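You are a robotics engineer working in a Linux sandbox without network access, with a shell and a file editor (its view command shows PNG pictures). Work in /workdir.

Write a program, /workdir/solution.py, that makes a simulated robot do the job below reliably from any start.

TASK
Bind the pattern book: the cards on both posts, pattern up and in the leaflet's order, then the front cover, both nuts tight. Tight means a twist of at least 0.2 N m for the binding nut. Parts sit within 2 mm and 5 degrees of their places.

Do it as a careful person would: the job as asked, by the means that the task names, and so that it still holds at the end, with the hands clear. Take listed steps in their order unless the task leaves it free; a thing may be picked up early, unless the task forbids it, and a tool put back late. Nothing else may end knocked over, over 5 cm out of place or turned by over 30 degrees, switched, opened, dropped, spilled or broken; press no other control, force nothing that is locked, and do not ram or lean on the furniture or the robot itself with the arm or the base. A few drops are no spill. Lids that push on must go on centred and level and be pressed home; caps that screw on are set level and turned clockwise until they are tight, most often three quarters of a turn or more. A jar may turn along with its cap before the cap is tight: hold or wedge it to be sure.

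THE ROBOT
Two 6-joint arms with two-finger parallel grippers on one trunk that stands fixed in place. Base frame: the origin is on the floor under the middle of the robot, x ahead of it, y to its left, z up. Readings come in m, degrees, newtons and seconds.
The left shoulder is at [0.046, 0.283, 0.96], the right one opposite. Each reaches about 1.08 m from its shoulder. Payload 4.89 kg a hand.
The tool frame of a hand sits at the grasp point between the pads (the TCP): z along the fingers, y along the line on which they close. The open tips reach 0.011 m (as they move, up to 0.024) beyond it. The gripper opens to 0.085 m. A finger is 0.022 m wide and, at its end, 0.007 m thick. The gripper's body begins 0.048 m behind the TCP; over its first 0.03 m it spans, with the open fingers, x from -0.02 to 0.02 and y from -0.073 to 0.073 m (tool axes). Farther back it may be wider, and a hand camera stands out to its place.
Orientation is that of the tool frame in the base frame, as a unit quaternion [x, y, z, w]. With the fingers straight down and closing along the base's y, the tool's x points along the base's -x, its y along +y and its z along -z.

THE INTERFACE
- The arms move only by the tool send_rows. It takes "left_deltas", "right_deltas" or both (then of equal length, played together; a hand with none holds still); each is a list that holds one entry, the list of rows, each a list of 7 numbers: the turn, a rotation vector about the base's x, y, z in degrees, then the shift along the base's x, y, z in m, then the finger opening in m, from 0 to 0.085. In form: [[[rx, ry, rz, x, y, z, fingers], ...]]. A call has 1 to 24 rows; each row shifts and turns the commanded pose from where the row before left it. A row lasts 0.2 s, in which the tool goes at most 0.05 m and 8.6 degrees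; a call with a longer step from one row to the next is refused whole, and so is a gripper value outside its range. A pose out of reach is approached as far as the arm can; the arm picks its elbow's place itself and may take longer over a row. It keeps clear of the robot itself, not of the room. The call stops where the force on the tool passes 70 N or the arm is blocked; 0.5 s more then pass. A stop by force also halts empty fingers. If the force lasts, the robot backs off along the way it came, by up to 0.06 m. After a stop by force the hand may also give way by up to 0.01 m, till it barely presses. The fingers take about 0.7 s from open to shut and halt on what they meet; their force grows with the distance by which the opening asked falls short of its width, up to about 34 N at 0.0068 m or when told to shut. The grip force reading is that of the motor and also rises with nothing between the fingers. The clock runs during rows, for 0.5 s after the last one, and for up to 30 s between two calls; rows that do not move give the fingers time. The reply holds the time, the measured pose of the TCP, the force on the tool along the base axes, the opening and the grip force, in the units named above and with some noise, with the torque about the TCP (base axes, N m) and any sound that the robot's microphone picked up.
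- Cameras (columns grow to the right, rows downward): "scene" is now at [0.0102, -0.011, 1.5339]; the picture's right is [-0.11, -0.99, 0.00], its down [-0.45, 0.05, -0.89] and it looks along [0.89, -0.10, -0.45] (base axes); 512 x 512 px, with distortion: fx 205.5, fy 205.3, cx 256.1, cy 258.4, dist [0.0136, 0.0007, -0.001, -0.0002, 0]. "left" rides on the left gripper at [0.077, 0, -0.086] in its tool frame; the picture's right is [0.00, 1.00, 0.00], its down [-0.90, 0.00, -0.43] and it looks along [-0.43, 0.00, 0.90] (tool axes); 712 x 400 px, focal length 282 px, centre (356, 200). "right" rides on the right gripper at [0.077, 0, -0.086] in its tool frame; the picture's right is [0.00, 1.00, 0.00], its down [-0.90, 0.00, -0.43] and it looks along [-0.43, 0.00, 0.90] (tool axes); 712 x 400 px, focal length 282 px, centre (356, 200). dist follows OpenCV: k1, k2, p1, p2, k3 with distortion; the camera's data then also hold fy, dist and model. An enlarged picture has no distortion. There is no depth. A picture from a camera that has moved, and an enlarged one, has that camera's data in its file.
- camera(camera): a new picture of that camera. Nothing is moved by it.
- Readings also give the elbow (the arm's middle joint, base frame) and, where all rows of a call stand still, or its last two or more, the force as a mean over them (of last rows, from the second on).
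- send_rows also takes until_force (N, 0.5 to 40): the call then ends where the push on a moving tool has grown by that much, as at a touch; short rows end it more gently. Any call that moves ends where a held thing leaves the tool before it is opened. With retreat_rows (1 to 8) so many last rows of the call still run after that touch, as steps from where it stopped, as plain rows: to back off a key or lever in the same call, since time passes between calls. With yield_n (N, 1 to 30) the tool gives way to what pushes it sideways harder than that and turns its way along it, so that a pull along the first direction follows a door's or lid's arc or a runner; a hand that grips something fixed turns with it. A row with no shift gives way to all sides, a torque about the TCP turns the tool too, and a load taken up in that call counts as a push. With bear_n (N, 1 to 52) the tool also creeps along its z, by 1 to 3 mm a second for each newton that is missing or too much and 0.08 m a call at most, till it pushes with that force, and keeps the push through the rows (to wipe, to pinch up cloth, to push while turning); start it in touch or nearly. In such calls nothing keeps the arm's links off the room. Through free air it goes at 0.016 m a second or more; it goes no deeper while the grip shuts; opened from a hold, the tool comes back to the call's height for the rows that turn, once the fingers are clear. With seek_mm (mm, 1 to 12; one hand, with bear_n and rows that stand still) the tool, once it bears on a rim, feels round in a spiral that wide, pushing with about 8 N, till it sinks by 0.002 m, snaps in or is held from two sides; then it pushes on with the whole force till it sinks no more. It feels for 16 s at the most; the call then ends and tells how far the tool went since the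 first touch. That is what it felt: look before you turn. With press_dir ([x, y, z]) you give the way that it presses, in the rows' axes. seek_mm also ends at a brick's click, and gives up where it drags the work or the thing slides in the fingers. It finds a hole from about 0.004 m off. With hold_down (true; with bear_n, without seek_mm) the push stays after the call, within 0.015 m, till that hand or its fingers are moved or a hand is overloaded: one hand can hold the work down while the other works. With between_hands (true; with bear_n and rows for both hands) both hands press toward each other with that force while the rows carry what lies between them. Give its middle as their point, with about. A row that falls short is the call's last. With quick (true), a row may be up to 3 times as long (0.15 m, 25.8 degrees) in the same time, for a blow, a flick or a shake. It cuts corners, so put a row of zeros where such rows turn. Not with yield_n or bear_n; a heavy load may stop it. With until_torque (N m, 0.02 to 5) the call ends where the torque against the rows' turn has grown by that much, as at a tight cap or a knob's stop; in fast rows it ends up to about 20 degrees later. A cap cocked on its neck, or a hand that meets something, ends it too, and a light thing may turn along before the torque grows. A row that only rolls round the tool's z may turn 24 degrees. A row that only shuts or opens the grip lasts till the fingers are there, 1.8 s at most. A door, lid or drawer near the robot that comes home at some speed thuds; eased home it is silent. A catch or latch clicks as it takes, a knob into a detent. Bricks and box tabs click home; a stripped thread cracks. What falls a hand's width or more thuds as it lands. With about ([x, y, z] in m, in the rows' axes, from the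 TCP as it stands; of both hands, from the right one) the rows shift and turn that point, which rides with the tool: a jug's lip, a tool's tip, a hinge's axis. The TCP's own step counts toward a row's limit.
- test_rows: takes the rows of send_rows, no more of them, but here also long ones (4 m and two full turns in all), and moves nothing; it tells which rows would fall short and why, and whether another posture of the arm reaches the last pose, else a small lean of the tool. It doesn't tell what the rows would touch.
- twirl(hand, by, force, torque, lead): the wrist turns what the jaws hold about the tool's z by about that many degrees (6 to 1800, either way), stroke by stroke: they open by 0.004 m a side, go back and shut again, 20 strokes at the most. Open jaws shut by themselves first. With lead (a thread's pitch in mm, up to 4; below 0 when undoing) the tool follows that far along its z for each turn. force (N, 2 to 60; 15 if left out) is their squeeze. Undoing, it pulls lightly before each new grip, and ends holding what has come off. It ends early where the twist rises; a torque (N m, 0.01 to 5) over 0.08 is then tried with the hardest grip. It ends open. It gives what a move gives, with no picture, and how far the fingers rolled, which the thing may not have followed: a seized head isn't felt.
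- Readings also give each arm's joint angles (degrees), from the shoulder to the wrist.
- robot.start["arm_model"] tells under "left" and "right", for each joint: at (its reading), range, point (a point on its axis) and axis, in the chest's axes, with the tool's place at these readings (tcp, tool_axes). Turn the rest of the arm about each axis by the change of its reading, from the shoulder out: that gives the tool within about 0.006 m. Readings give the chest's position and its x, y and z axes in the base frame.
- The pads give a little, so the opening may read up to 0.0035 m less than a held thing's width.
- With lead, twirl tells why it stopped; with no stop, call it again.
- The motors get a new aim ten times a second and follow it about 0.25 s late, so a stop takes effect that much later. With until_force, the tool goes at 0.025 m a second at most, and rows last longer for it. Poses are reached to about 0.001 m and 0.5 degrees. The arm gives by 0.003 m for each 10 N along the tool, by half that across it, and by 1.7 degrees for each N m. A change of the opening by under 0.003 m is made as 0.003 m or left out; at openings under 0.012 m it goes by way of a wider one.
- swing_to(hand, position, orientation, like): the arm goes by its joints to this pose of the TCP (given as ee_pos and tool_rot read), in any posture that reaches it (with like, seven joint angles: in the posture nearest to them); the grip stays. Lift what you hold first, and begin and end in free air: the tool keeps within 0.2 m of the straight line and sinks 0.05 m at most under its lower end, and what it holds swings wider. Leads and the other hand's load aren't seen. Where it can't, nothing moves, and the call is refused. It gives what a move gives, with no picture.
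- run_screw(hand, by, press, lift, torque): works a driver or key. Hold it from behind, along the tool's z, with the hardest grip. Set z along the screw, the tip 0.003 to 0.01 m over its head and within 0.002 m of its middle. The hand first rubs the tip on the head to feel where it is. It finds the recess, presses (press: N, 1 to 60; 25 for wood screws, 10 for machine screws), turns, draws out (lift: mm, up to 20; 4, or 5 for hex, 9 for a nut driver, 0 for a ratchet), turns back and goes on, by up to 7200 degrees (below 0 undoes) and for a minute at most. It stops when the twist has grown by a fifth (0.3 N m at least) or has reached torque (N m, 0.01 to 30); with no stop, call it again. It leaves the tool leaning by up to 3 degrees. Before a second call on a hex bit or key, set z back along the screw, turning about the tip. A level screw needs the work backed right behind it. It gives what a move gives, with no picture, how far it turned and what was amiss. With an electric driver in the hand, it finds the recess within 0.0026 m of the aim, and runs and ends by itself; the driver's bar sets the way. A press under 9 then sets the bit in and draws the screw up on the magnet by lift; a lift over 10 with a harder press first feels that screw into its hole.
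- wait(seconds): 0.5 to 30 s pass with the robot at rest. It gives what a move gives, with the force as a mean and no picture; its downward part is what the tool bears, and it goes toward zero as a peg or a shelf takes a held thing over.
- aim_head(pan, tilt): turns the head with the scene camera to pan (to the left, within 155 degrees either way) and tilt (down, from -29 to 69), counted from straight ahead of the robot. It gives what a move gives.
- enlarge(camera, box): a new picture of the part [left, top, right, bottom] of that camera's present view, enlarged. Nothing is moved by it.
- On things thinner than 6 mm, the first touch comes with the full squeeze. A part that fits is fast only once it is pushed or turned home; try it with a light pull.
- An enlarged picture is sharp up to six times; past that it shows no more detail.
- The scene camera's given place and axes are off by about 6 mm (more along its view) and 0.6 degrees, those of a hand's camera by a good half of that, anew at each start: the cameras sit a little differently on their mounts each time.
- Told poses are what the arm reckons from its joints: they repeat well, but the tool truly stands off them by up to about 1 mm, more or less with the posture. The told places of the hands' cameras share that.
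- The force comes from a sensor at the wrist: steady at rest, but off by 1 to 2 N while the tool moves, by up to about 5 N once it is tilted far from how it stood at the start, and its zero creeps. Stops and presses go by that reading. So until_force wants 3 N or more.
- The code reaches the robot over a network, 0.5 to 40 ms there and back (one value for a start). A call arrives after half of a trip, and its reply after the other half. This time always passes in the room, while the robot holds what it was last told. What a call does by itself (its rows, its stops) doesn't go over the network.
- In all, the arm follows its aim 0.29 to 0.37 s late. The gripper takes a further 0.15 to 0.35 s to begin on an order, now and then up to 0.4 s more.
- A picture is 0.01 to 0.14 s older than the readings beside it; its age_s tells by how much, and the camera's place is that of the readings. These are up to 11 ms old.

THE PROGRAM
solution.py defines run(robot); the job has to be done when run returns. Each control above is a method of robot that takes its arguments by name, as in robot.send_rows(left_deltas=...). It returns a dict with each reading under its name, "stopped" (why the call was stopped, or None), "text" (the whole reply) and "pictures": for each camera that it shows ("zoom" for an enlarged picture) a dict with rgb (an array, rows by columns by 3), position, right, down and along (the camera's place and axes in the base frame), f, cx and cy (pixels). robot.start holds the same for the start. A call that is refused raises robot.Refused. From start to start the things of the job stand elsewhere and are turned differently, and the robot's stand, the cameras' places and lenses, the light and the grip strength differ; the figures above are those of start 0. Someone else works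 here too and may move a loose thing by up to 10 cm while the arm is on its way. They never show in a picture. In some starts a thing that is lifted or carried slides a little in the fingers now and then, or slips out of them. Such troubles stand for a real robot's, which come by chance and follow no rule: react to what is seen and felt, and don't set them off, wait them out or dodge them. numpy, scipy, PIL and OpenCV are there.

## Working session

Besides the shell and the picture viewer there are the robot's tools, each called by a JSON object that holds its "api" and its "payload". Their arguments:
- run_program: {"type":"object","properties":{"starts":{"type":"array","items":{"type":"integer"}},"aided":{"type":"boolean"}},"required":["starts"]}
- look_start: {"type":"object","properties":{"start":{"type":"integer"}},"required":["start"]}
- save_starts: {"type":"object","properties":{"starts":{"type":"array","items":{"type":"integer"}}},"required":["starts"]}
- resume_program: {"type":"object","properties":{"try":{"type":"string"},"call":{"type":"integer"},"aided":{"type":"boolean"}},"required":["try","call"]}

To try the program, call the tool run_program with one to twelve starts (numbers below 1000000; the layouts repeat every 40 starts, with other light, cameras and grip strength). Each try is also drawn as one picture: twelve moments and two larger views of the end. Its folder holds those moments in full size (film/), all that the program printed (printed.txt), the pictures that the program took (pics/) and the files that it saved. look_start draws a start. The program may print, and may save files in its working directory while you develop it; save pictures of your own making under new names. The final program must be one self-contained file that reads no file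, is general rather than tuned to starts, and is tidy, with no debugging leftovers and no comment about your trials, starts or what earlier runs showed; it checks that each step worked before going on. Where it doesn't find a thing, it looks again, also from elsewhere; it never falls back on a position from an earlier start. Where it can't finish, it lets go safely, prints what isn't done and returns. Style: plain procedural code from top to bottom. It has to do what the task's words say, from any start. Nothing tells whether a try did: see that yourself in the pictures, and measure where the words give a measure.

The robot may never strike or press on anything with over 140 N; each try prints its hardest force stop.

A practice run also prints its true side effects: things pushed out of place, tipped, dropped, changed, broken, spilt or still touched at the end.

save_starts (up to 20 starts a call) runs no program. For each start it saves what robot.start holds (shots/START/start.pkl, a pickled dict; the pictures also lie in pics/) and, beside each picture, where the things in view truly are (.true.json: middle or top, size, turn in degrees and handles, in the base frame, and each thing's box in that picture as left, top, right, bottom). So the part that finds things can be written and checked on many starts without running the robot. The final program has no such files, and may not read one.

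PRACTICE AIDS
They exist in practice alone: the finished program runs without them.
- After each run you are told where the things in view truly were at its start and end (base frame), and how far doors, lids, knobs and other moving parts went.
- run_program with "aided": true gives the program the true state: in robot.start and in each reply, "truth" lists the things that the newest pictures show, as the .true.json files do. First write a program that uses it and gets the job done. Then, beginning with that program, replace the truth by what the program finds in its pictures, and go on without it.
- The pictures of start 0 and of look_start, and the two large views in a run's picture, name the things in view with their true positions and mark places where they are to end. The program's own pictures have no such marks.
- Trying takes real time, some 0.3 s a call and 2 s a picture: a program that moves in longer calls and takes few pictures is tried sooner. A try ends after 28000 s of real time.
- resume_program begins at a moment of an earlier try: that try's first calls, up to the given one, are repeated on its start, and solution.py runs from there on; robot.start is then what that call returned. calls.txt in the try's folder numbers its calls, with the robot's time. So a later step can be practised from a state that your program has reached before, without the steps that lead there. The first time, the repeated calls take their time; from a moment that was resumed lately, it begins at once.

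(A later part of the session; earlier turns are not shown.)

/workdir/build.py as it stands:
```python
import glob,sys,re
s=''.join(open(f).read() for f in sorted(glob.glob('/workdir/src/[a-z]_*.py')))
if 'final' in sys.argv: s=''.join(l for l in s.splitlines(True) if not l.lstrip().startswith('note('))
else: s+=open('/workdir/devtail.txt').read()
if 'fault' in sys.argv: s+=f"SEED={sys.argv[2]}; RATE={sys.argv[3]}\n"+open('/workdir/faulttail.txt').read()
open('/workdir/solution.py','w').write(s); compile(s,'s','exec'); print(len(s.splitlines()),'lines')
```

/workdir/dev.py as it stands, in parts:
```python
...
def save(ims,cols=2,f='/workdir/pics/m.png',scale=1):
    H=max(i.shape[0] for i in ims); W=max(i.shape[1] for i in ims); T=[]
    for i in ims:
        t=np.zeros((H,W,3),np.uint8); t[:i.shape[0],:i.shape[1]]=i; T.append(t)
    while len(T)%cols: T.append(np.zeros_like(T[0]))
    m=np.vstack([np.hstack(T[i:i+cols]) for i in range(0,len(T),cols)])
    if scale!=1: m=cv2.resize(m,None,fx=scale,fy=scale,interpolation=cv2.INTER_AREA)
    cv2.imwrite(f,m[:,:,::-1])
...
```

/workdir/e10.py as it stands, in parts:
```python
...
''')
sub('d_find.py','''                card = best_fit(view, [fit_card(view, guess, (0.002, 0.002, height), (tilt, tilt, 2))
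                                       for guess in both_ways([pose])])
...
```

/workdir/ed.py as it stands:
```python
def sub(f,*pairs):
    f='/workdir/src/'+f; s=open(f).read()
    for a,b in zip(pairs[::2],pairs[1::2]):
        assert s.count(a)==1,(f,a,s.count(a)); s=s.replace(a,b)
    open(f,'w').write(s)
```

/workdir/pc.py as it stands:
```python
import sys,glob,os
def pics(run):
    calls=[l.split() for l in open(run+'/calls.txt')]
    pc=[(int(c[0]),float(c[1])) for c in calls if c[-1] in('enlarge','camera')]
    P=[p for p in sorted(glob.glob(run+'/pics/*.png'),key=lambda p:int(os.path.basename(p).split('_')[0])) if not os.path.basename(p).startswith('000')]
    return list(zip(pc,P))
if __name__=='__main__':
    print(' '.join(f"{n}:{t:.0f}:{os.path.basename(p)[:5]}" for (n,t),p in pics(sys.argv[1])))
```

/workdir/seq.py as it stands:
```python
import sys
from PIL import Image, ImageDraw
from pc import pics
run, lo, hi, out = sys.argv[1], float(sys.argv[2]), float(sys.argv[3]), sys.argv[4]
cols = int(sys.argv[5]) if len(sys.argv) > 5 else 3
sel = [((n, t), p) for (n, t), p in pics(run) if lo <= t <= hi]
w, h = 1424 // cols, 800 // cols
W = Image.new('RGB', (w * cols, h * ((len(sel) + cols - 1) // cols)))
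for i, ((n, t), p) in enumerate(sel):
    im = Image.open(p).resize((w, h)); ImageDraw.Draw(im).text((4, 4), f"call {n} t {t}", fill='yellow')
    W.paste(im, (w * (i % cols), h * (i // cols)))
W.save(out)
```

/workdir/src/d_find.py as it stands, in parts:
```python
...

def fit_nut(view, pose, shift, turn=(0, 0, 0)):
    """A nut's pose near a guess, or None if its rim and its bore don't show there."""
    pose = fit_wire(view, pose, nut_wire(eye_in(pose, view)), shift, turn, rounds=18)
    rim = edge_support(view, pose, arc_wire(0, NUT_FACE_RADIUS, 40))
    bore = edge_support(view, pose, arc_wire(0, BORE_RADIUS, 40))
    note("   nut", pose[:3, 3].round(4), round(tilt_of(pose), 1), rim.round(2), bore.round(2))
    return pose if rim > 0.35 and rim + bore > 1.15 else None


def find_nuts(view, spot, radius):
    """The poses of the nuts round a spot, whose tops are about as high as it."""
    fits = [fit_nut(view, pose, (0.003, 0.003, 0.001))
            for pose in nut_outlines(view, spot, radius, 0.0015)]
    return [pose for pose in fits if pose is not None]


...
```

```bash
cd /workdir && ls runs | awk -F_ '{print $1}' | uniq -c | tail -18 | tr '\n' ' '; ls runs/*/log.txt | wc -l; cat devtail.txt; cat faulttail.txt; sed -n 1,30p runs/029_start126/log.txt | cut -c1-150
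```

```text
      2 014      12 015       1 016       8 017       8 018       8 019       1 020      12 021       1 022       1 023       1 024       1 025       1 026       1 027       1 028       3 029      12 030      12 031 57


_LOG=open('log.txt','w'); _S={'n':0,'t':0,'truth':None}
np.set_printoptions(precision=4,suppress=True,linewidth=200)
def note(*a):
    a=list(a)
    if a and isinstance(a[0],str) and a[0].startswith('TRUE'):
        i=[k for k,x in enumerate(a) if isinstance(x,np.ndarray) and x.shape==(4,4)][0]; p=a[i]; a[i]=''
        if _S['truth']:
            T=[t for t in _S['truth'] if any(w in t['name'] for w in ('card','cover','nut'))]
            top=lambda t: np.array(t['centre'])+[0,0,t['size'][2]/2]
            if 'aligned' in a[0]:
                t=max(T,key=lambda t:t['centre'][2]); b=[x for x in T if 'back' in x['name']]
                a[i]=f"{t['name'][:6]} {t['centre']} {t['yaw']} {t['tilt']} back {[(x['centre'],x['yaw']) for x in b]}"
            else:
                t=min(T,key=lambda t:np.linalg.norm(top(t)-p[:3,3]))
                a[i]=f"{t['name'][:6]} err {((p[:3,3]-top(t))*1000).round(1)} yaw {wrapped(yaw_of(p)-t['yaw']):.1f} tilt {tilt_of(p):.1f}/{t['tilt']}"
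    print(f"{_S['n']:4d} {_S['t']:6.1f}",*a,file=_LOG,flush=True)
class _Spy:
    def __init__(s,r): s.r=r; s.start=r.start; s.Refused=r.Refused; _S['truth']=r.start.get('truth')
    def __getattr__(s,k):
        def f(**kw):
            r=getattr(s.r,k)(**kw); _S['n']+=1; _S['t']=r.get('time',_S['t'])
            if r.get('truth'): _S['truth']=r['truth']
            if r.get('stopped') and 'until' not in ''.join(kw): note('STOP',r['stopped'])
            x=r['text'].split('head pan')[-1]
            if 'sound' in x or 'heard' in x or 'microphone' in x: note('SOUND',x[-150:].replace('\n',' '))
            return r
        return f
_run=run; _print=print
def print(*a,**k):
    if 'file' not in k: note('PRINT',*a)
    _print(*a,**k)
def run(robot):
    _run(_Spy(robot))
    print('time',_S['t'])
def wrapped(a): return (a+180)%360-180
_send=send; _F={}
def send(rig, rows, **o):
    rng=_F.setdefault('rng',np.random.default_rng(int(rig['robot'].start['pictures']['scene']['rgb'].sum())+SEED))
    way=np.linalg.norm(np.array(rows)[:,3:6],axis=1)
    if rig['taken'] is not None and holds(rig) and 'until_torque' not in o and rng.random()<min(0.3,RATE*way.sum()**0.5)*(way.sum()>0.005) and _F.get('n',0)<5:
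        _F['n']=_F.get('n',0)+1
        k=rng.integers(max(1,len(rows)-1)); gap=rig['gap']; wide=sensed(rig,'finger_gap')+0.008
        if k and _send(rig,rows[:k],**o): return True
        _send(rig,[[*r[:6],wide] for r in rows[k:k+2]]+[still_row(wide)]); _send(rig,[still_row(gap)])
        r=rig['robot'].camera(camera=rig['hand'])
        note('INJECTED at',tool_of(rig)[:3,3].round(3),[(t['name'][:6],t['centre'],t['yaw'],t['tilt']) for t in r.get('truth',[]) if (('card' in t['name'] or 'front' in t['name']) and gap>0.04 or 'nut' in t['name'] and gap<0.04) and np.linalg.norm(np.array(t['centre'][:2])-tool_of(rig)[:2,3])<0.08][-2:])
        rig['reading']['stopped']='injected drop'; return True
    return _send(rig,rows,**o)
   4    5.8 leaflet 1.24 [4.8, 4.8]
  15   21.5 mount [-0.7  -1.04  2.28 -0.1   0.01 -0.26  5.18] 1029 1253 0.38
  15   21.5 height 0.7632
  15   21.5    name purple blue [0.5 4.5]
  15   21.5    card [0.8319 0.3556 0.7628] -90.0 0.9 0.97 0.87
  15   21.5    card [0.832  0.3556 0.7628] 89.8 0.8 0.97 0.37
  15   21.5    name orange red [1.  2.5]
  15   21.5    card [0.7315 0.3555 0.7631] -90.0 0.3 0.98 0.91
  15   21.5    card [0.7315 0.3558 0.7627] 90.1 0.2 0.98 0.2
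  15   21.5    name red orange [0.2 2.7]
  15   21.5    card [0.8312 0.1961 0.7631] -90.0 0.3 0.98 0.71
  15   21.5    card [0.8313 0.1961 0.763 ] 90.0 0.2 0.98 0.16
  15   21.5    name green black [0.3 3.8]
  15   21.5    card [0.7317 0.1958 0.7624] -90.0 0.1 0.97 0.75
  15   21.5    card [0.7317 0.1958 0.7625] 90.1 0.2 0.97 0.13
  15   21.5    name red front cover [2.3 2.3]
  15   21.5    name red front cover [0.3 2.7]
  15   21.5    name front cover board [0.3 1.8]
  15   21.5    label 1.02
  15   21.5    name board front cover [0.5 1.3]
  15   21.5    name yellow board [1.3 2.8]
  15   21.5    card [0.7705 0.3562 0.7632] -90.0 0.4 0.49 0.08
  15   21.5    card [0.7705 0.3549 0.7631] 90.0 0.4 0.47 0.34
  15   21.5    card [0.7702 0.3562 0.7634] -90.2 2.0 0.49 0.08
  15   21.5    card [0.7704 0.355  0.7631] 89.9 1.5 0.48 0.32
  15   21.5    name front cover black [2.3 2.8]
  15   21.5    label 1.68
  15   21.5    name front cover board [0.9 1.1]
  15   21.5    label 1.13
  15   21.5    name board front cover [0.4 1.3]
```

```bash
cd /workdir && python3 - <<'E'
from ed import sub
sub('d_find.py', "    return pose if rim > 0.35 and rim + bore > 1.15 else None\n", "    return pose if rim > 0.35 and 2 * rim + bore > 1.45 else None\n")
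s=open('devtail.txt').read()
s=s.replace('''    print(f"{_S['n']:4d} {_S['t']:6.1f}",*a,file=_LOG,flush=True)''','''    import sys
    f=sys._getframe(1); chain=[]
    while f is not None and len(chain)<5:
        if f.f_code.co_name[0] not in '<_': chain.append(f.f_code.co_name)
        f=f.f_back
    print(f"{_S['n']:4d} {_S['t']:6.1f}",*a,'@'+'/'.join(chain),file=_LOG,flush=True)''')
open('devtail.txt','w').write(s)
E
python3 build.py; cat lg.sh
```

```text
1415 lines
#!/bin/bash
# compact log view: lg.sh run [from_time]
awk -v t=${2:-0} '$2>=t' $1/log.txt | grep -v '   card\|   name\|   nut\|gripped' | cut -c1-170 | awk '!/stroke False/ || (n++%5==0)'
```

{"api": "run_program", "payload": {"starts": [234,224,212,216,230,229,236,237], "aided": true}}

```text
start 234: the program ran to its end; ended at 690 s after 422 calls; force stops 0; side effects: none; picture: runs/032_start234/film.png
truly, at the start (base frame, m): black pattern card middle [0.731, -0.035, 0.762], turned -90.0 degrees; purple pattern card middle [0.831, 0.455, 0.762], turned -90.0 degrees; blue pattern card middle [0.831, -0.195, 0.762], turned -90.0 degrees; green pattern card middle [0.731, 0.295, 0.762], turned -90.0 degrees; yellow pattern card middle [0.831, -0.035, 0.762], turned -90.0 degrees; orange pattern card middle [0.731, 0.455, 0.762], turned -90.0 degrees; red pattern card middle [0.831, 0.295, 0.762], turned -90.0 degrees; front cover middle [0.731, -0.195, 0.763], turned -90.0 degrees; binding nut middle [0.706, 0.17, 0.76], turned -90.0 degrees; binding nut middle [0.715, 0.11, 0.76], turned -14.0 degrees; kit board middle [0.781, 0.13, 0.752], turned -90.0 degrees; back cover middle [0.801, 0.13, 0.783], turned -90.0 degrees
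truly, at the end (base frame, m): black pattern card middle [0.8, 0.131, 0.766], turned -90.0 degrees; purple pattern card middle [0.8, 0.13, 0.769], turned -90.0 degrees; blue pattern card middle [0.8, 0.131, 0.772], turned -90.0 degrees; green pattern card middle [0.8, 0.131, 0.775], turned -90.0 degrees; yellow pattern card middle [0.8, 0.131, 0.778], turned -90.0 degrees; orange pattern card middle [0.8, 0.13, 0.781], turned -90.0 degrees; red pattern card middle [0.8, 0.131, 0.784], turned -90.0 degrees; front cover middle [0.8, 0.131, 0.788], turned -90.0 degrees; binding nut middle [0.816, 0.089, 0.797], turned -119.0 degrees; binding nut middle [0.816, 0.173, 0.797], turned -39.0 degrees
The book is bound: black, purple, blue, green, yellow, orange, red, front cover, both nuts tight.
time 689.9

start 224: the program ran to its end; ended at 720 s after 420 calls; force stops 0; side effects: none; picture: runs/032_start224/film.png
truly, at the start (base frame, m): black pattern card middle [0.781, 0.015, 0.762], turned -90.0 degrees; purple pattern card middle [0.881, 0.505, 0.762], turned -90.0 degrees; blue pattern card middle [0.881, -0.145, 0.762], turned -90.0 degrees; green pattern card middle [0.781, 0.345, 0.762], turned -90.0 degrees; yellow pattern card middle [0.881, 0.015, 0.762], turned -90.0 degrees; orange pattern card middle [0.781, 0.505, 0.762], turned -90.0 degrees; red pattern card middle [0.881, 0.345, 0.762], turned -90.0 degrees; front cover middle [0.781, -0.145, 0.763], turned -90.0 degrees; binding nut middle [0.758, 0.207, 0.76], turned 38.0 degrees; binding nut middle [0.756, 0.14, 0.76], turned -90.0 degrees
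truly, at the end (base frame, m): black pattern card middle [0.851, 0.18, 0.766], turned -91.0 degrees; purple pattern card middle [0.851, 0.18, 0.769], turned -90.0 degrees; blue pattern card middle [0.851, 0.18, 0.772], turned -90.0 degrees; green pattern card middle [0.851, 0.18, 0.775], turned -90.0 degrees; yellow pattern card middle [0.851, 0.179, 0.778], turned -91.0 degrees; orange pattern card middle [0.851, 0.179, 0.781], turned -91.0 degrees; red pattern card middle [0.851, 0.18, 0.784], turned -90.0 degrees; front cover middle [0.851, 0.18, 0.788], turned -91.0 degrees; binding nut middle [0.867, 0.137, 0.797], turned 5.0 degrees; binding nut middle [0.867, 0.221, 0.797], turned -112.0 degrees
nut: the left arm was stopped: stopped in row 4 (left hand): the held thing left the tool; the commanded pose is now the measured one
The book is bound: black, purple, blue, green, yellow, orange, red, front cover, both nuts tight.
time 719.6

start 212: the program ran to its end; ended at 731 s after 456 calls; force stops 0; side effects: none; picture: runs/032_start212/film.png
truly, at the start (base frame, m): black pattern card middle [0.731, -0.035, 0.762], turned -90.0 degrees; purple pattern card middle [0.831, 0.455, 0.762], turned -90.0 degrees; blue pattern card middle [0.831, -0.195, 0.762], turned -90.0 degrees; green pattern card middle [0.731, 0.295, 0.762], turned -90.0 degrees; yellow pattern card middle [0.831, -0.035, 0.762], turned -90.0 degrees; orange pattern card middle [0.731, 0.455, 0.762], turned -90.0 degrees; red pattern card middle [0.831, 0.295, 0.762], turned -90.0 degrees; front cover middle [0.731, -0.195, 0.763], turned -90.0 degrees; binding nut middle [0.699, 0.161, 0.76], turned -36.0 degrees; binding nut middle [0.706, 0.09, 0.76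], turned -90.0 degrees; back cover middle [0.801, 0.13, 0.783], turned -90.0 degrees; kit board middle [0.781, 0.13, 0.752], turned -90.0 degrees
truly, at the end (base frame, m): black pattern card middle [0.801, 0.13, 0.766], turned -90.0 degrees; purple pattern card middle [0.8, 0.131, 0.769], turned -90.0 degrees; blue pattern card middle [0.8, 0.131, 0.772], turned -90.0 degrees; green pattern card middle [0.8, 0.131, 0.775], turned -90.0 degrees; yellow pattern card middle [0.801, 0.131, 0.778], turned -90.0 degrees; orange pattern card middle [0.8, 0.131, 0.781], turned -90.0 degrees; red pattern card middle [0.8, 0.131, 0.784], turned -90.0 degrees; front cover middle [0.8, 0.131, 0.788], turned -91.0 degrees; binding nut middle [0.817, 0.089, 0.797], turned -67.0 degrees; binding nut middle [0.817, 0.173, 0.797], turned -116.0 degrees
The book is bound: black, purple, blue, green, yellow, orange, red, front cover, both nuts tight.
time 731.1

start 216: the program ran to its end; ended at 735 s after 463 calls; force stops 0; side effects: none; picture: runs/032_start216/film.png
truly, at the start (base frame, m): black pattern card middle [0.731, -0.035, 0.762], turned -90.0 degrees; purple pattern card middle [0.831, 0.455, 0.762], turned -90.0 degrees; blue pattern card middle [0.831, -0.195, 0.762], turned -90.0 degrees; green pattern card middle [0.731, 0.295, 0.762], turned -90.0 degrees; yellow pattern card middle [0.831, -0.035, 0.762], turned -90.0 degrees; orange pattern card middle [0.731, 0.455, 0.762], turned -90.0 degrees; red pattern card middle [0.831, 0.295, 0.762], turned -90.0 degrees; front cover middle [0.731, -0.195, 0.763], turned -90.0 degrees; binding nut middle [0.706, 0.17, 0.76], turned -90.0 degrees; binding nut middle [0.695,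 0.076, 0.76], turned 175.0 degrees; back cover middle [0.801, 0.13, 0.783], turned -90.0 degrees; kit board middle [0.781, 0.13, 0.752], turned -90.0 degrees
truly, at the end (base frame, m): black pattern card middle [0.801, 0.131, 0.766], turned -90.0 degrees; purple pattern card middle [0.801, 0.13, 0.769], turned -90.0 degrees; blue pattern card middle [0.801, 0.13, 0.772], turned -90.0 degrees; green pattern card middle [0.801, 0.13, 0.775], turned -90.0 degrees; yellow pattern card middle [0.801, 0.131, 0.778], turned -91.0 degrees; orange pattern card middle [0.801, 0.131, 0.781], turned -91.0 degrees; red pattern card middle [0.801, 0.131, 0.784], turned -90.0 degrees; front cover middle [0.801, 0.131, 0.788], turned -90.0 degrees; binding nut middle [0.817, 0.089, 0.797], turned -128.0 degrees; binding nut middle [0.818, 0.173, 0.797], turned 151.0 degrees
nut: the left arm was stopped: stopped in row 4 (left hand): the held thing left the tool; the commanded pose is now the measured one
The book is bound: black, purple, blue, green, yellow, orange, red, front cover, both nuts tight.
time 734.9

start 230: the program ran to its end; ended at 834 s after 501 calls; force stops 0; side effects: none; picture: runs/032_start230/film.png
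truly, at the start (base frame, m): black pattern card middle [0.831, -0.035, 0.762], turned -90.0 degrees; purple pattern card middle [0.931, 0.455, 0.762], turned -90.0 degrees; blue pattern card middle [0.931, -0.195, 0.762], turned -90.0 degrees; green pattern card middle [0.831, 0.295, 0.762], turned -90.0 degrees; yellow pattern card middle [0.931, -0.035, 0.762], turned -90.0 degrees; orange pattern card middle [0.831, 0.455, 0.762], turned -90.0 degrees; red pattern card middle [0.931, 0.295, 0.762], turned -90.0 degrees; front cover middle [0.831, -0.195, 0.763], turned -90.0 degrees; binding nut middle [0.806, 0.17, 0.76], turned -90.0 degrees; binding nut middle [0.815, 0.081, 0.76], turned -132.0 degrees; kit board middle [0.881, 0.13, 0.752], turned -90.0 degrees; back cover middle [0.901, 0.13, 0.783], turned -90.0 degrees
truly, at the end (base frame, m): black pattern card middle [0.901, 0.13, 0.766], turned -90.0 degrees; purple pattern card middle [0.901, 0.13, 0.769], turned -90.0 degrees; blue pattern card middle [0.901, 0.13, 0.772], turned -90.0 degrees; green pattern card middle [0.901, 0.13, 0.775], turned -90.0 degrees; yellow pattern card middle [0.901, 0.13, 0.778], turned -90.0 degrees; orange pattern card middle [0.901, 0.13, 0.781], turned -90.0 degrees; red pattern card middle [0.901, 0.13, 0.784], turned -91.0 degrees; front cover middle [0.901, 0.13, 0.788], turned -90.0 degrees; binding nut middle [0.917, 0.088, 0.797], turned -121.0 degrees; binding nut middle [0.917, 0.172, 0.797], turned -156.0 degrees
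The book is bound: black, purple, blue, green, yellow, orange, red, front cover, both nuts tight.
time 834.5

start 229: the program ran to its end; ended at 879 s after 568 calls; force stops 0; side effects: none; picture: runs/032_start229/film.png
truly, at the start (base frame, m): black pattern card middle [0.831, -0.185, 0.762], turned -90.0 degrees; purple pattern card middle [0.931, 0.305, 0.762], turned -90.0 degrees; blue pattern card middle [0.931, -0.345, 0.762], turned -90.0 degrees; green pattern card middle [0.831, 0.145, 0.762], turned -90.0 degrees; yellow pattern card middle [0.931, -0.185, 0.762], turned -90.0 degrees; orange pattern card middle [0.831, 0.305, 0.762], turned -90.0 degrees; red pattern card middle [0.931, 0.145, 0.762], turned -90.0 degrees; front cover middle [0.831, -0.345, 0.763], turned -90.0 degrees; binding nut middle [0.806, 0.02, 0.76], turned -90.0 degrees; binding nut middle [0.791, -0.062, 0.76], turned -141.0 degrees
truly, at the end (base frame, m): black pattern card middle [0.901, -0.02, 0.766], turned -90.0 degrees; purple pattern card middle [0.901, -0.02, 0.769], turned -90.0 degrees; blue pattern card middle [0.901, -0.02, 0.772], turned -90.0 degrees; green pattern card middle [0.901, -0.02, 0.775], turned -90.0 degrees; yellow pattern card middle [0.901, -0.02, 0.778], turned -90.0 degrees; orange pattern card middle [0.901, -0.019, 0.781], turned -90.0 degrees; red pattern card middle [0.901, -0.019, 0.784], turned -90.0 degrees; front cover middle [0.901, -0.019, 0.788], turned -90.0 degrees; binding nut middle [0.917, -0.062, 0.797], turned -123.0 degrees; binding nut middle [0.917, 0.022, 0.797], turned -168.0 degrees
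The book is bound: black, purple, blue, green, yellow, orange, red, front cover, both nuts tight.
time 879.3

start 236: the program ran to its end; ended at 713 s after 430 calls; force stops 0; side effects: none; picture: runs/032_start236/film.png
truly, at the start (base frame, m): black pattern card middle [0.731, -0.185, 0.762], turned -90.0 degrees; purple pattern card middle [0.831, 0.305, 0.762], turned -90.0 degrees; blue pattern card middle [0.831, -0.345, 0.762], turned -90.0 degrees; green pattern card middle [0.731, 0.145, 0.762], turned -90.0 degrees; yellow pattern card middle [0.831, -0.185, 0.762], turned -90.0 degrees; orange pattern card middle [0.731, 0.305, 0.762], turned -90.0 degrees; red pattern card middle [0.831, 0.145, 0.762], turned -90.0 degrees; front cover middle [0.731, -0.345, 0.763], turned -90.0 degrees; binding nut middle [0.703, 0.001, 0.76], turned -90.0 degrees; binding nut middle [0.706, -0.06, 0.76], turned -90.0 degrees; kit board middle [0.781, -0.02, 0.752], turned -90.0 degrees; back cover middle [0.801, -0.02, 0.783], turned -90.0 degrees
truly, at the end (base frame, m): black pattern card middle [0.801, -0.02, 0.766], turned -91.0 degrees; purple pattern card middle [0.801, -0.019, 0.769], turned -90.0 degrees; blue pattern card middle [0.801, -0.019, 0.772], turned -90.0 degrees; green pattern card middle [0.8, -0.02, 0.775], turned -91.0 degrees; yellow pattern card middle [0.8, -0.02, 0.778], turned -90.0 degrees; orange pattern card middle [0.801, -0.02, 0.781], turned -91.0 degrees; red pattern card middle [0.801, -0.02, 0.784], turned -91.0 degrees; front cover middle [0.801, -0.019, 0.788], turned -90.0 degrees; binding nut middle [0.816, -0.062, 0.797], turned -120.0 degrees; binding nut middle [0.817, 0.022, 0.797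], turned -117.0 degrees
The book is bound: black, purple, blue, green, yellow, orange, red, front cover, both nuts tight.
time 713.4

start 237: the program ran to its end; ended at 736 s after 440 calls; force stops 0; side effects: none; picture: runs/032_start237/film.png
truly, at the start (base frame, m): black pattern card middle [0.781, -0.085, 0.762], turned -90.0 degrees; purple pattern card middle [0.881, 0.405, 0.762], turned -90.0 degrees; blue pattern card middle [0.881, -0.245, 0.762], turned -90.0 degrees; green pattern card middle [0.781, 0.245, 0.762], turned -90.0 degrees; yellow pattern card middle [0.881, -0.085, 0.762], turned -90.0 degrees; orange pattern card middle [0.781, 0.405, 0.762], turned -90.0 degrees; red pattern card middle [0.881, 0.245, 0.762], turned -90.0 degrees; front cover middle [0.781, -0.245, 0.763], turned -90.0 degrees; binding nut middle [0.756, 0.12, 0.76], turned -90.0 degrees; binding nut middle [0.743, 0.022, 0.76], turned -73.0 degrees; back cover middle [0.851, 0.08, 0.783], turned -90.0 degrees; kit board middle [0.831, 0.08, 0.752], turned -90.0 degrees
truly, at the end (base frame, m): black pattern card middle [0.85, 0.08, 0.766], turned -91.0 degrees; purple pattern card middle [0.85, 0.08, 0.769], turned -91.0 degrees; blue pattern card middle [0.851, 0.08, 0.772], turned -91.0 degrees; green pattern card middle [0.851, 0.08, 0.775], turned -91.0 degrees; yellow pattern card middle [0.851, 0.081, 0.778], turned -91.0 degrees; orange pattern card middle [0.851, 0.081, 0.781], turned -91.0 degrees; red pattern card middle [0.85, 0.08, 0.784], turned -90.0 degrees; front cover middle [0.85, 0.08, 0.788], turned -90.0 degrees; binding nut middle [0.867, 0.038, 0.797], turned -121.0 degrees; binding nut middle [0.867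, 0.122, 0.797], turned -99.0 degrees
The book is bound: black, purple, blue, green, yellow, orange, red, front cover, both nuts tight.
time 736.4
```

```bash
cd /workdir && for s in 224 216; do grep -n -B7 -A9 "STOP" runs/032_start$s/log.txt | cut -c1-190 | sed 's/@.*//' ; echo; done
cat > audit.py <<'E'
import glob,re,sys,collections,numpy as np
G=collections.defaultdict(list)
for f in sum([glob.glob(f'runs/{a}_*/log.txt') for a in sys.argv[1:]],[]):
    for l in open(f):
        if '@' not in l: continue
        body,ch=l.rsplit('@',1); w=body.split(); ch=ch.strip().split('/'); run=f.split('/')[1][9:]
        k=w[2]
        if k=='card' and 'find_cards' not in ch and 'find_known_card' not in ch: G['card',[c for c in ch if not c.startswith('fit')][0]].append((float(w[-2]),float(w[-1]),run,w[0]))
        if k=='nut': G['nut',ch[1]].append((float(w[-2]),float(w[-1]),run,w[0]))
        if k=='book': G['book',ch[2]].append((float(w[-2]),float(w[-1]),run,w[0]))
        if k=='like' and w[3]!='False' and 'find_known_card' not in ch: G['like',ch[1]].append((float(w[3]),0,run,w[0]))
ok={'card':lambda a,b:min(a-.7,b-.3,(a+b-1.25)),'nut':lambda a,b:min(a-.35,(2*a+b-1.45)/2),'book':lambda a,b:min(a-.45,b-.55),'like':lambda a,b:a-.5}
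for k,v in sorted(G.items()):
    v=sorted(v,key=lambda e:ok[k[0]](e[0],e[1]))
    acc=[e for e in v if ok[k[0]](e[0],e[1])>0]; rej=[e for e in v if ok[k[0]](e[0],e[1])<=0]
    f=lambda es:' '.join(f"{a}/{b}({r}:{n})" for a,b,r,n in es)
    print(k,len(acc),'acc:',f(acc[:5]),'|',len(rej),'rej:',f(rej[-4:]))
E
python3 audit.py 032; grep -h "leaflet\|mount" runs/032_*/log.txt | sed 's/@.*//' | cut -c12-100; grep -h "tight \[" runs/032_*/log.txt | sed 's/@.*//' | cut -c12-60
```

```text
205- 201  301.8    nut [0.6598 0.2323 0.7691] 0.0 0.14 0.09 
206- 201  301.8    nut [0.6932 0.2179 0.7688] 0.0 0.26 0.11 
207- 201  301.8    nut [0.658  0.3481 0.7693] 0.0 0.32 0.08 
208- 201  301.8    nut [0.6928 0.3466 0.7688] 0.0 0.25 0.03 
209- 203  304.6    nut [0.7563 0.1387 0.7666] 0.0 0.71 0.45 
210- 203  304.6 TRUE binding bindin err [ 0.3 -1.3 -0.9] yaw 90.0 tilt 0.0/0 
211- 207  311.6 gripped 0.0251 18.6 [-0.1, -0.1, -0.5] 
212: 208  313.1 STOP stopped in row 4 (left hand): the held thing left the tool; the commanded pose is now the measured one 
213- 208  313.1 PRINT nut: the left arm was stopped: stopped in row 4 (left hand): the held thing left the tool; the commanded pose is now the measured one 
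214- 209  314.2 plan nut left 0 -14 96 
215- 212  315.7    nut [0.8671 0.2216 0.7995] 0.0 0.05 0.68 
216- 212  315.7    book [0.8517 0.1794 0.7636] -89.6 0.77 0.98 
217- 214  318.1    nut [0.8003 0.1406 0.803 ] 0.0 0.52 0.73 
218- 214  318.1    nut [0.8096 0.1706 0.804 ] 0.0 0.39 0.53 
219- 214  318.1    nut [0.8048 0.2314 0.8029] 0.0 0.61 0.46 
220- 214  318.1    nut [0.8578 0.1434 0.803 ] 0.0 0.37 0.59 
221- 214  318.1    nut [0.8563 0.2134 0.8032] 0.0 0.59 0.07 

268- 317  487.9    nut [0.707  0.17   0.7679] 0.0 1.0 1.0 
269- 317  487.9    nut [0.6214 0.0606 0.7681] 0.0 0.26 0.15 
270- 317  487.9    nut [0.6218 0.0878 0.7682] 0.0 0.28 0.08 
271- 317  487.9    nut [0.6362 0.2902 0.7682] 0.0 0.17 0.23 
272- 319  490.3    nut [0.7073 0.1702 0.7668] 0.0 0.89 0.46 
273- 319  490.3 TRUE binding bindin err [ 1.3  0.2 -0.7] yaw 90.0 tilt 0.0/0 
274- 323  497.2 gripped 0.0256 19.7 [-0.3, 0.0, 0.3] 
275: 324  498.3 STOP stopped in row 4 (left hand): the held thing left the tool; the commanded pose is now the measured one 
276- 324  498.3 PRINT nut: the left arm was stopped: stopped in row 4 (left hand): the held thing left the tool; the commanded pose is now the measured one 
277- 325  499.4 plan nut left 0 -24 96 
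278- 328  501.1    nut [0.8183 0.0877 0.7879] 0.0 0.24 0.69 
279- 328  501.1    book [0.8018 0.1307 0.7637] -90.39 0.69 0.89 
280- 330  503.4    nut [0.7511 0.1699 0.8032] 0.0 0.39 0.74 
281- 330  503.4    nut [0.7552 0.0794 0.8029] 0.0 0.61 0.49 
282- 330  503.4    nut [0.7594 0.1352 0.804 ] 0.0 0.44 0.41 
283- 330  503.4    nut [0.7592 0.1076 0.8041] 0.0 0.44 0.47 
284- 330  503.4    nut [0.8063 0.097  0.8035] 0.0 0.57 0.11 

('book', 'bind_card') 64 acc: 0.57/0.96(224:161) 0.58/0.96(230:175) 0.63/0.95(212:155) 0.65/0.94(237:148) 0.66/0.97(236:150) | 0 rej: 
('book', 'bind_nut') 18 acc: 0.63/0.9(236:311) 0.64/0.87(216:315) 0.68/0.92(212:192) 0.69/0.89(216:328) 0.71/0.95(224:324) | 0 rej: 
('book', 'search_book') 8 acc: 0.74/0.88(230:31) 0.75/0.91(236:30) 0.75/0.92(234:35) 0.76/0.87(224:31) 0.83/0.89(216:31) | 0 rej: 
('card', 'card_on_posts') 64 acc: 0.84/0.7(212:189) 0.87/0.74(216:185) 0.88/0.74(224:196) 0.89/0.64(212:49) 0.9/0.65(224:51) | 0 rej: 
('card', 'take_card') 67 acc: 0.91/0.87(229:172) 0.92/0.66(237:169) 0.93/0.82(236:171) 0.93/0.85(212:157) 0.94/0.88(224:163) | 0 rej: 
('card', 'thread_card') 64 acc: 0.82/1.0(230:203) 0.94/0.91(229:61) 0.95/0.94(237:178) 0.95/1.0(234:83) 0.95/0.81(229:140) | 0 rej: 
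('like', 'card_on_posts') 64 acc: 0.73/0(237:127) 0.76/0(229:49) 0.78/0(229:128) 0.79/0(236:51) 0.8/0(224:51) | 0 rej: 
('like', 'take_card') 67 acc: 0.89/0(230:35) 0.9/0(230:196) 0.9/0(237:169) 0.91/0(230:87) 0.91/0(212:157) | 0 rej: 
('nut', 'bind_nut') 32 acc: 0.74/1.0(230:356) 0.77/0.91(230:237) 0.82/1.0(224:343) 0.83/0.97(212:354) 0.83/1.0(216:347) | 18 rej: 0.12/0.65(236:311) 0.08/0.76(236:190) 0.14/0.68(229:194) 0.24/0.69(216:328)
('nut', 'centre_on_nut') 32 acc: 0.85/1.0(229:222) 0.86/1.0(212:216) 0.87/1.0(230:385) 0.87/1.0(229:219) 0.88/1.0(236:338) | 0 rej: 
('nut', 'find_nuts') 58 acc: 0.36/0.81(229:196) 0.39/0.71(216:190) 0.39/0.74(216:330) 0.58/0.39(234:306) 0.4/0.77(236:192) | 112 rej: 0.46/0.48(224:201) 0.48/0.44(212:194) 0.36/0.71(237:191) 0.34/0.8(234:190)
('nut', 'start_nut') 16 acc: 0.72/1.0(212:203) 0.72/1.0(212:345) 0.73/1.0(234:200) 0.75/1.0(237:200) 0.76/1.0(224:335) | 0 rej: 
('nut', 'take_nut') 18 acc: 0.71/0.37(212:337) 0.71/0.45(224:203) 0.72/0.48(224:216) 0.74/0.46(224:328) 0.76/0.42(234:308) | 0 rej: 
 leaflet 0.69 [4.6, 4.6] 
 mount [ 1.42  0.41 -3.98 -0.01  0.02 -0.08 11.84] 604 761 0.5 
 mount [ 1.09  2.09 -0.81 -0.39  0.15  0.29  1.97] 847 1016 0.45 
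 leaflet 1.1 [4.5, 4.5] 
 mount [ 1.56  4.01 -4.4   0.08  0.25 -0.09 17.11] 910 1104 0.44 
 mount [-0.71 -1.04  1.28  0.24 -0.1  -0.03  0.43] 1269 1468 0.32 
 leaflet 0.9 [4.5, 4.5] 
 mount [-0.89 -2.8  -6.66  0.55  0.   -0.24 12.01] 805 991 0.45 
 mount [-1.24  2.6  -0.52  0.09 -0.4  -0.17  1.72] 697 796 0.41 
 leaflet 1.01 [4.5, 4.6] 
 mount [ 3.58  1.46  3.37  0.15  0.2  -0.21 -6.89] 1022 1192 0.43 
 mount [ 0.59  1.87 -2.33 -0.25  0.22  0.47  1.47] 820 980 0.52 
 leaflet 1.17 [4.4, 4.9] 
 mount [-1.47 -2.53 -2.    0.31  0.06 -0.3   9.85] 704 811 0.42 
 mount [ 3.14 -0.42 -1.75  0.09  0.3   0.06  1.32] 997 1169 0.36 
 leaflet 1.17 [4.9, 5.9] 
 mount [ 2.81 -0.37 -2.72  0.7  -0.17 -0.22 -4.94] 730 858 0.5 
 mount [-1.56  2.81  5.5   0.05  0.09 -0.29  2.44] 753 968 0.69 
 leaflet 0.95 [4.4, 4.5] 
 mount [ 1.55 -1.23 -2.14 -0.26  0.03  0.09  9.94] 913 1113 0.48 
 mount [ 0.49  4.45 -1.15  0.04  0.16 -0.13  0.83] 1027 1152 0.41 
 leaflet 0.79 [4.8, 4.9] 
 mount [-0.59 -2.14 -0.23 -0.24  0.08  0.07  7.99] 1192 1423 0.37 
 mount [ 0.84  0.53 -5.71  0.26  0.08  0.13  1.18] 696 784 0.37 
 tight [0.29 0.3  0.31 0.33] 25 37.1 [2.0, 3.8, 4
 tight [0.28 0.3  0.32 0.32] 15 36.9 [-0.8, -3.0,
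 tight [0.23 0.23 0.24 0.26] 29 25.1 [-0.2, -0.4,
 tight [0.29 0.29 0.3  0.31] 29 25.1 [-0.8, -1.6,
 tight [0.23 0.28 0.3  0.3 ] 13 38.9 [0.8, 3.4, 2
 tight [0.27 0.27 0.31 0.34] 12 38.6 [0.4, -0.1, 
 tight [0.27 0.29 0.31 0.34] 18 43.6 [0.4, -0.2, 
 tight [0.22 0.25 0.31 0.34] 11 43.8 [-1.7, 1.5, 
 tight [0.25 0.25 0.27 0.31] 29 22.8 [2.4, 4.3, 0
 tight [0.27 0.28 0.31 0.32] 26 22.9 [-0.3, -0.1,
 tight [0.3  0.3  0.33 0.33] 19 39.0 [2.2, 0.8, 3
 tight [0.29 0.3  0.31 0.32] 12 38.7 [0.9, -3.7, 
 tight [0.27 0.28 0.3  0.31] 13 44.1 [-1.1, 3.8, 
 tight [0.3  0.3  0.33 0.33] 19 43.9 [0.9, -0.4, 
 tight [0.28 0.28 0.31 0.35] 17 31.7 [0.0, 4.1, 2
 tight [0.28 0.29 0.32 0.33] 12 31.4 [-0.5, 1.2, 
```

```bash
cd /workdir && grep -h "find_nuts" runs/032_*/log.txt | sed 's/@.*//; s/[][]//g' | awk '{s=2*$8+$9; if (s>1.3 && $8>0.35) printf "%s:%.2f/%.2f ", ($6>0.79?"B":"b"), $8, $9}' | tr ' ' '\n' | sort | tr '\n' ' '
```

```text
B:0.36/0.71 B:0.36/0.81 B:0.37/0.59 B:0.39/0.53 B:0.39/0.71 B:0.39/0.74 B:0.40/0.55 B:0.40/0.77 B:0.41/0.49 B:0.42/0.54 B:0.43/0.47 B:0.44/0.43 B:0.44/0.47 B:0.44/0.48 B:0.44/0.50 B:0.44/0.51 B:0.44/0.73 B:0.45/0.44 B:0.45/0.47 B:0.45/0.48 B:0.45/0.48 B:0.45/0.75 B:0.46/0.41 B:0.46/0.44 B:0.46/0.44 B:0.46/0.48 B:0.47/0.41 B:0.47/0.45 B:0.48/0.43 B:0.48/0.44 B:0.49/0.74 B:0.49/0.74 B:0.49/0.74 B:0.50/0.73 B:0.50/0.75 B:0.51/0.74 B:0.51/0.74 B:0.52/0.73 B:0.54/0.64 B:0.57/0.61 B:0.57/0.65 B:0.58/0.39 B:0.58/0.42 B:0.58/0.59 B:0.61/0.37 B:0.61/0.38 B:0.61/0.38 B:0.61/0.43 B:0.61/0.43 B:0.61/0.45 B:0.61/0.46 B:0.61/0.49 B:0.61/0.55 B:0.62/0.41 B:0.62/0.50 B:0.62/0.55 B:0.63/0.40 B:0.63/0.41 B:0.63/0.47 B:0.64/0.39 B:0.64/0.41 B:0.66/0.39 B:0.66/0.42 B:0.78/1.00 b:0.98/1.00 b:1.00/1.00 b:1.00/1.00 b:1.00/1.00 b:1.00/1.00 b:1.00/1.00 b:1.00/1.00 b:1.00/1.00 b:1.00/1.00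 b:1.00/1.00 b:1.00/1.00 b:1.00/1.00 b:1.00/1.00 b:1.00/1.00 b:1.00/1.00 b:1.00/1.00 b:1.00/1.00 b:1.00/1.00 
```

```bash
cd /workdir && python3 - <<'E'
from ed import sub
sub('d_find.py', '''def fit_nut(view, pose, shift, turn=(0, 0, 0)):
    """A nut's pose near a guess, or None if its rim and its bore don't show there."""
''', '''def fit_nut(view, pose, shift, turn=(0, 0, 0), least=0.48):
    """A nut's pose near a guess, or None if too small a share of its rim and bore shows there."""
''', "    return pose if rim > 0.35 and 2 * rim + bore > 1.45 else None\n", "    return pose if rim > 0.35 and (2 * rim + bore) / 3 > least else None\n",
"fit_nut(view, pose, (0.003, 0.003, 0.001))\n", "fit_nut(view, pose, (0.003, 0.003, 0.001), least=0.64)\n")
E
python3 - <<'E'
from pc import pics
for r in ['030_start216','031_start230']:
    print(r, ' '.join(f"{n}:{t:.0f}:{p.split('_')[-1][0]}" for (n,t),p in pics('/workdir/runs/'+r) if 235<t<345))
E
```

```text
030_start216 161:242:z 163:244:z 165:246:l 175:259:z 177:263:l 180:271:r 183:280:z 185:282:l 192:292:z 203:305:z 205:308:z 206:308:z 208:310:l 210:313:z 217:322:z 224:336:z 225:336:z
031_start230 150:242:z 161:256:z 163:258:z 165:260:l 172:272:z 179:282:z 181:283:z 183:285:l 190:295:z 201:309:z 203:311:z 205:314:l 213:326:z 215:329:l 222:340:z
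```

```bash
cd /workdir && python3 seq.py runs/030_start216 245 283 pics/a.png 3 && python3 seq.py runs/031_start230 313 341 pics/b.png 4 && python3 - <<'E'
from PIL import Image
a,b=Image.open('/workdir/pics/a.png'),Image.open('/workdir/pics/b.png')
W=Image.new('RGB',(max(a.width,b.width),a.height+b.height)); W.paste(a,(0,0)); W.paste(b,(0,a.height)); W.save('/workdir/pics/coverdrops.png')
E
python3 build.py fault 7 0.22
```

```text
1429 lines
```

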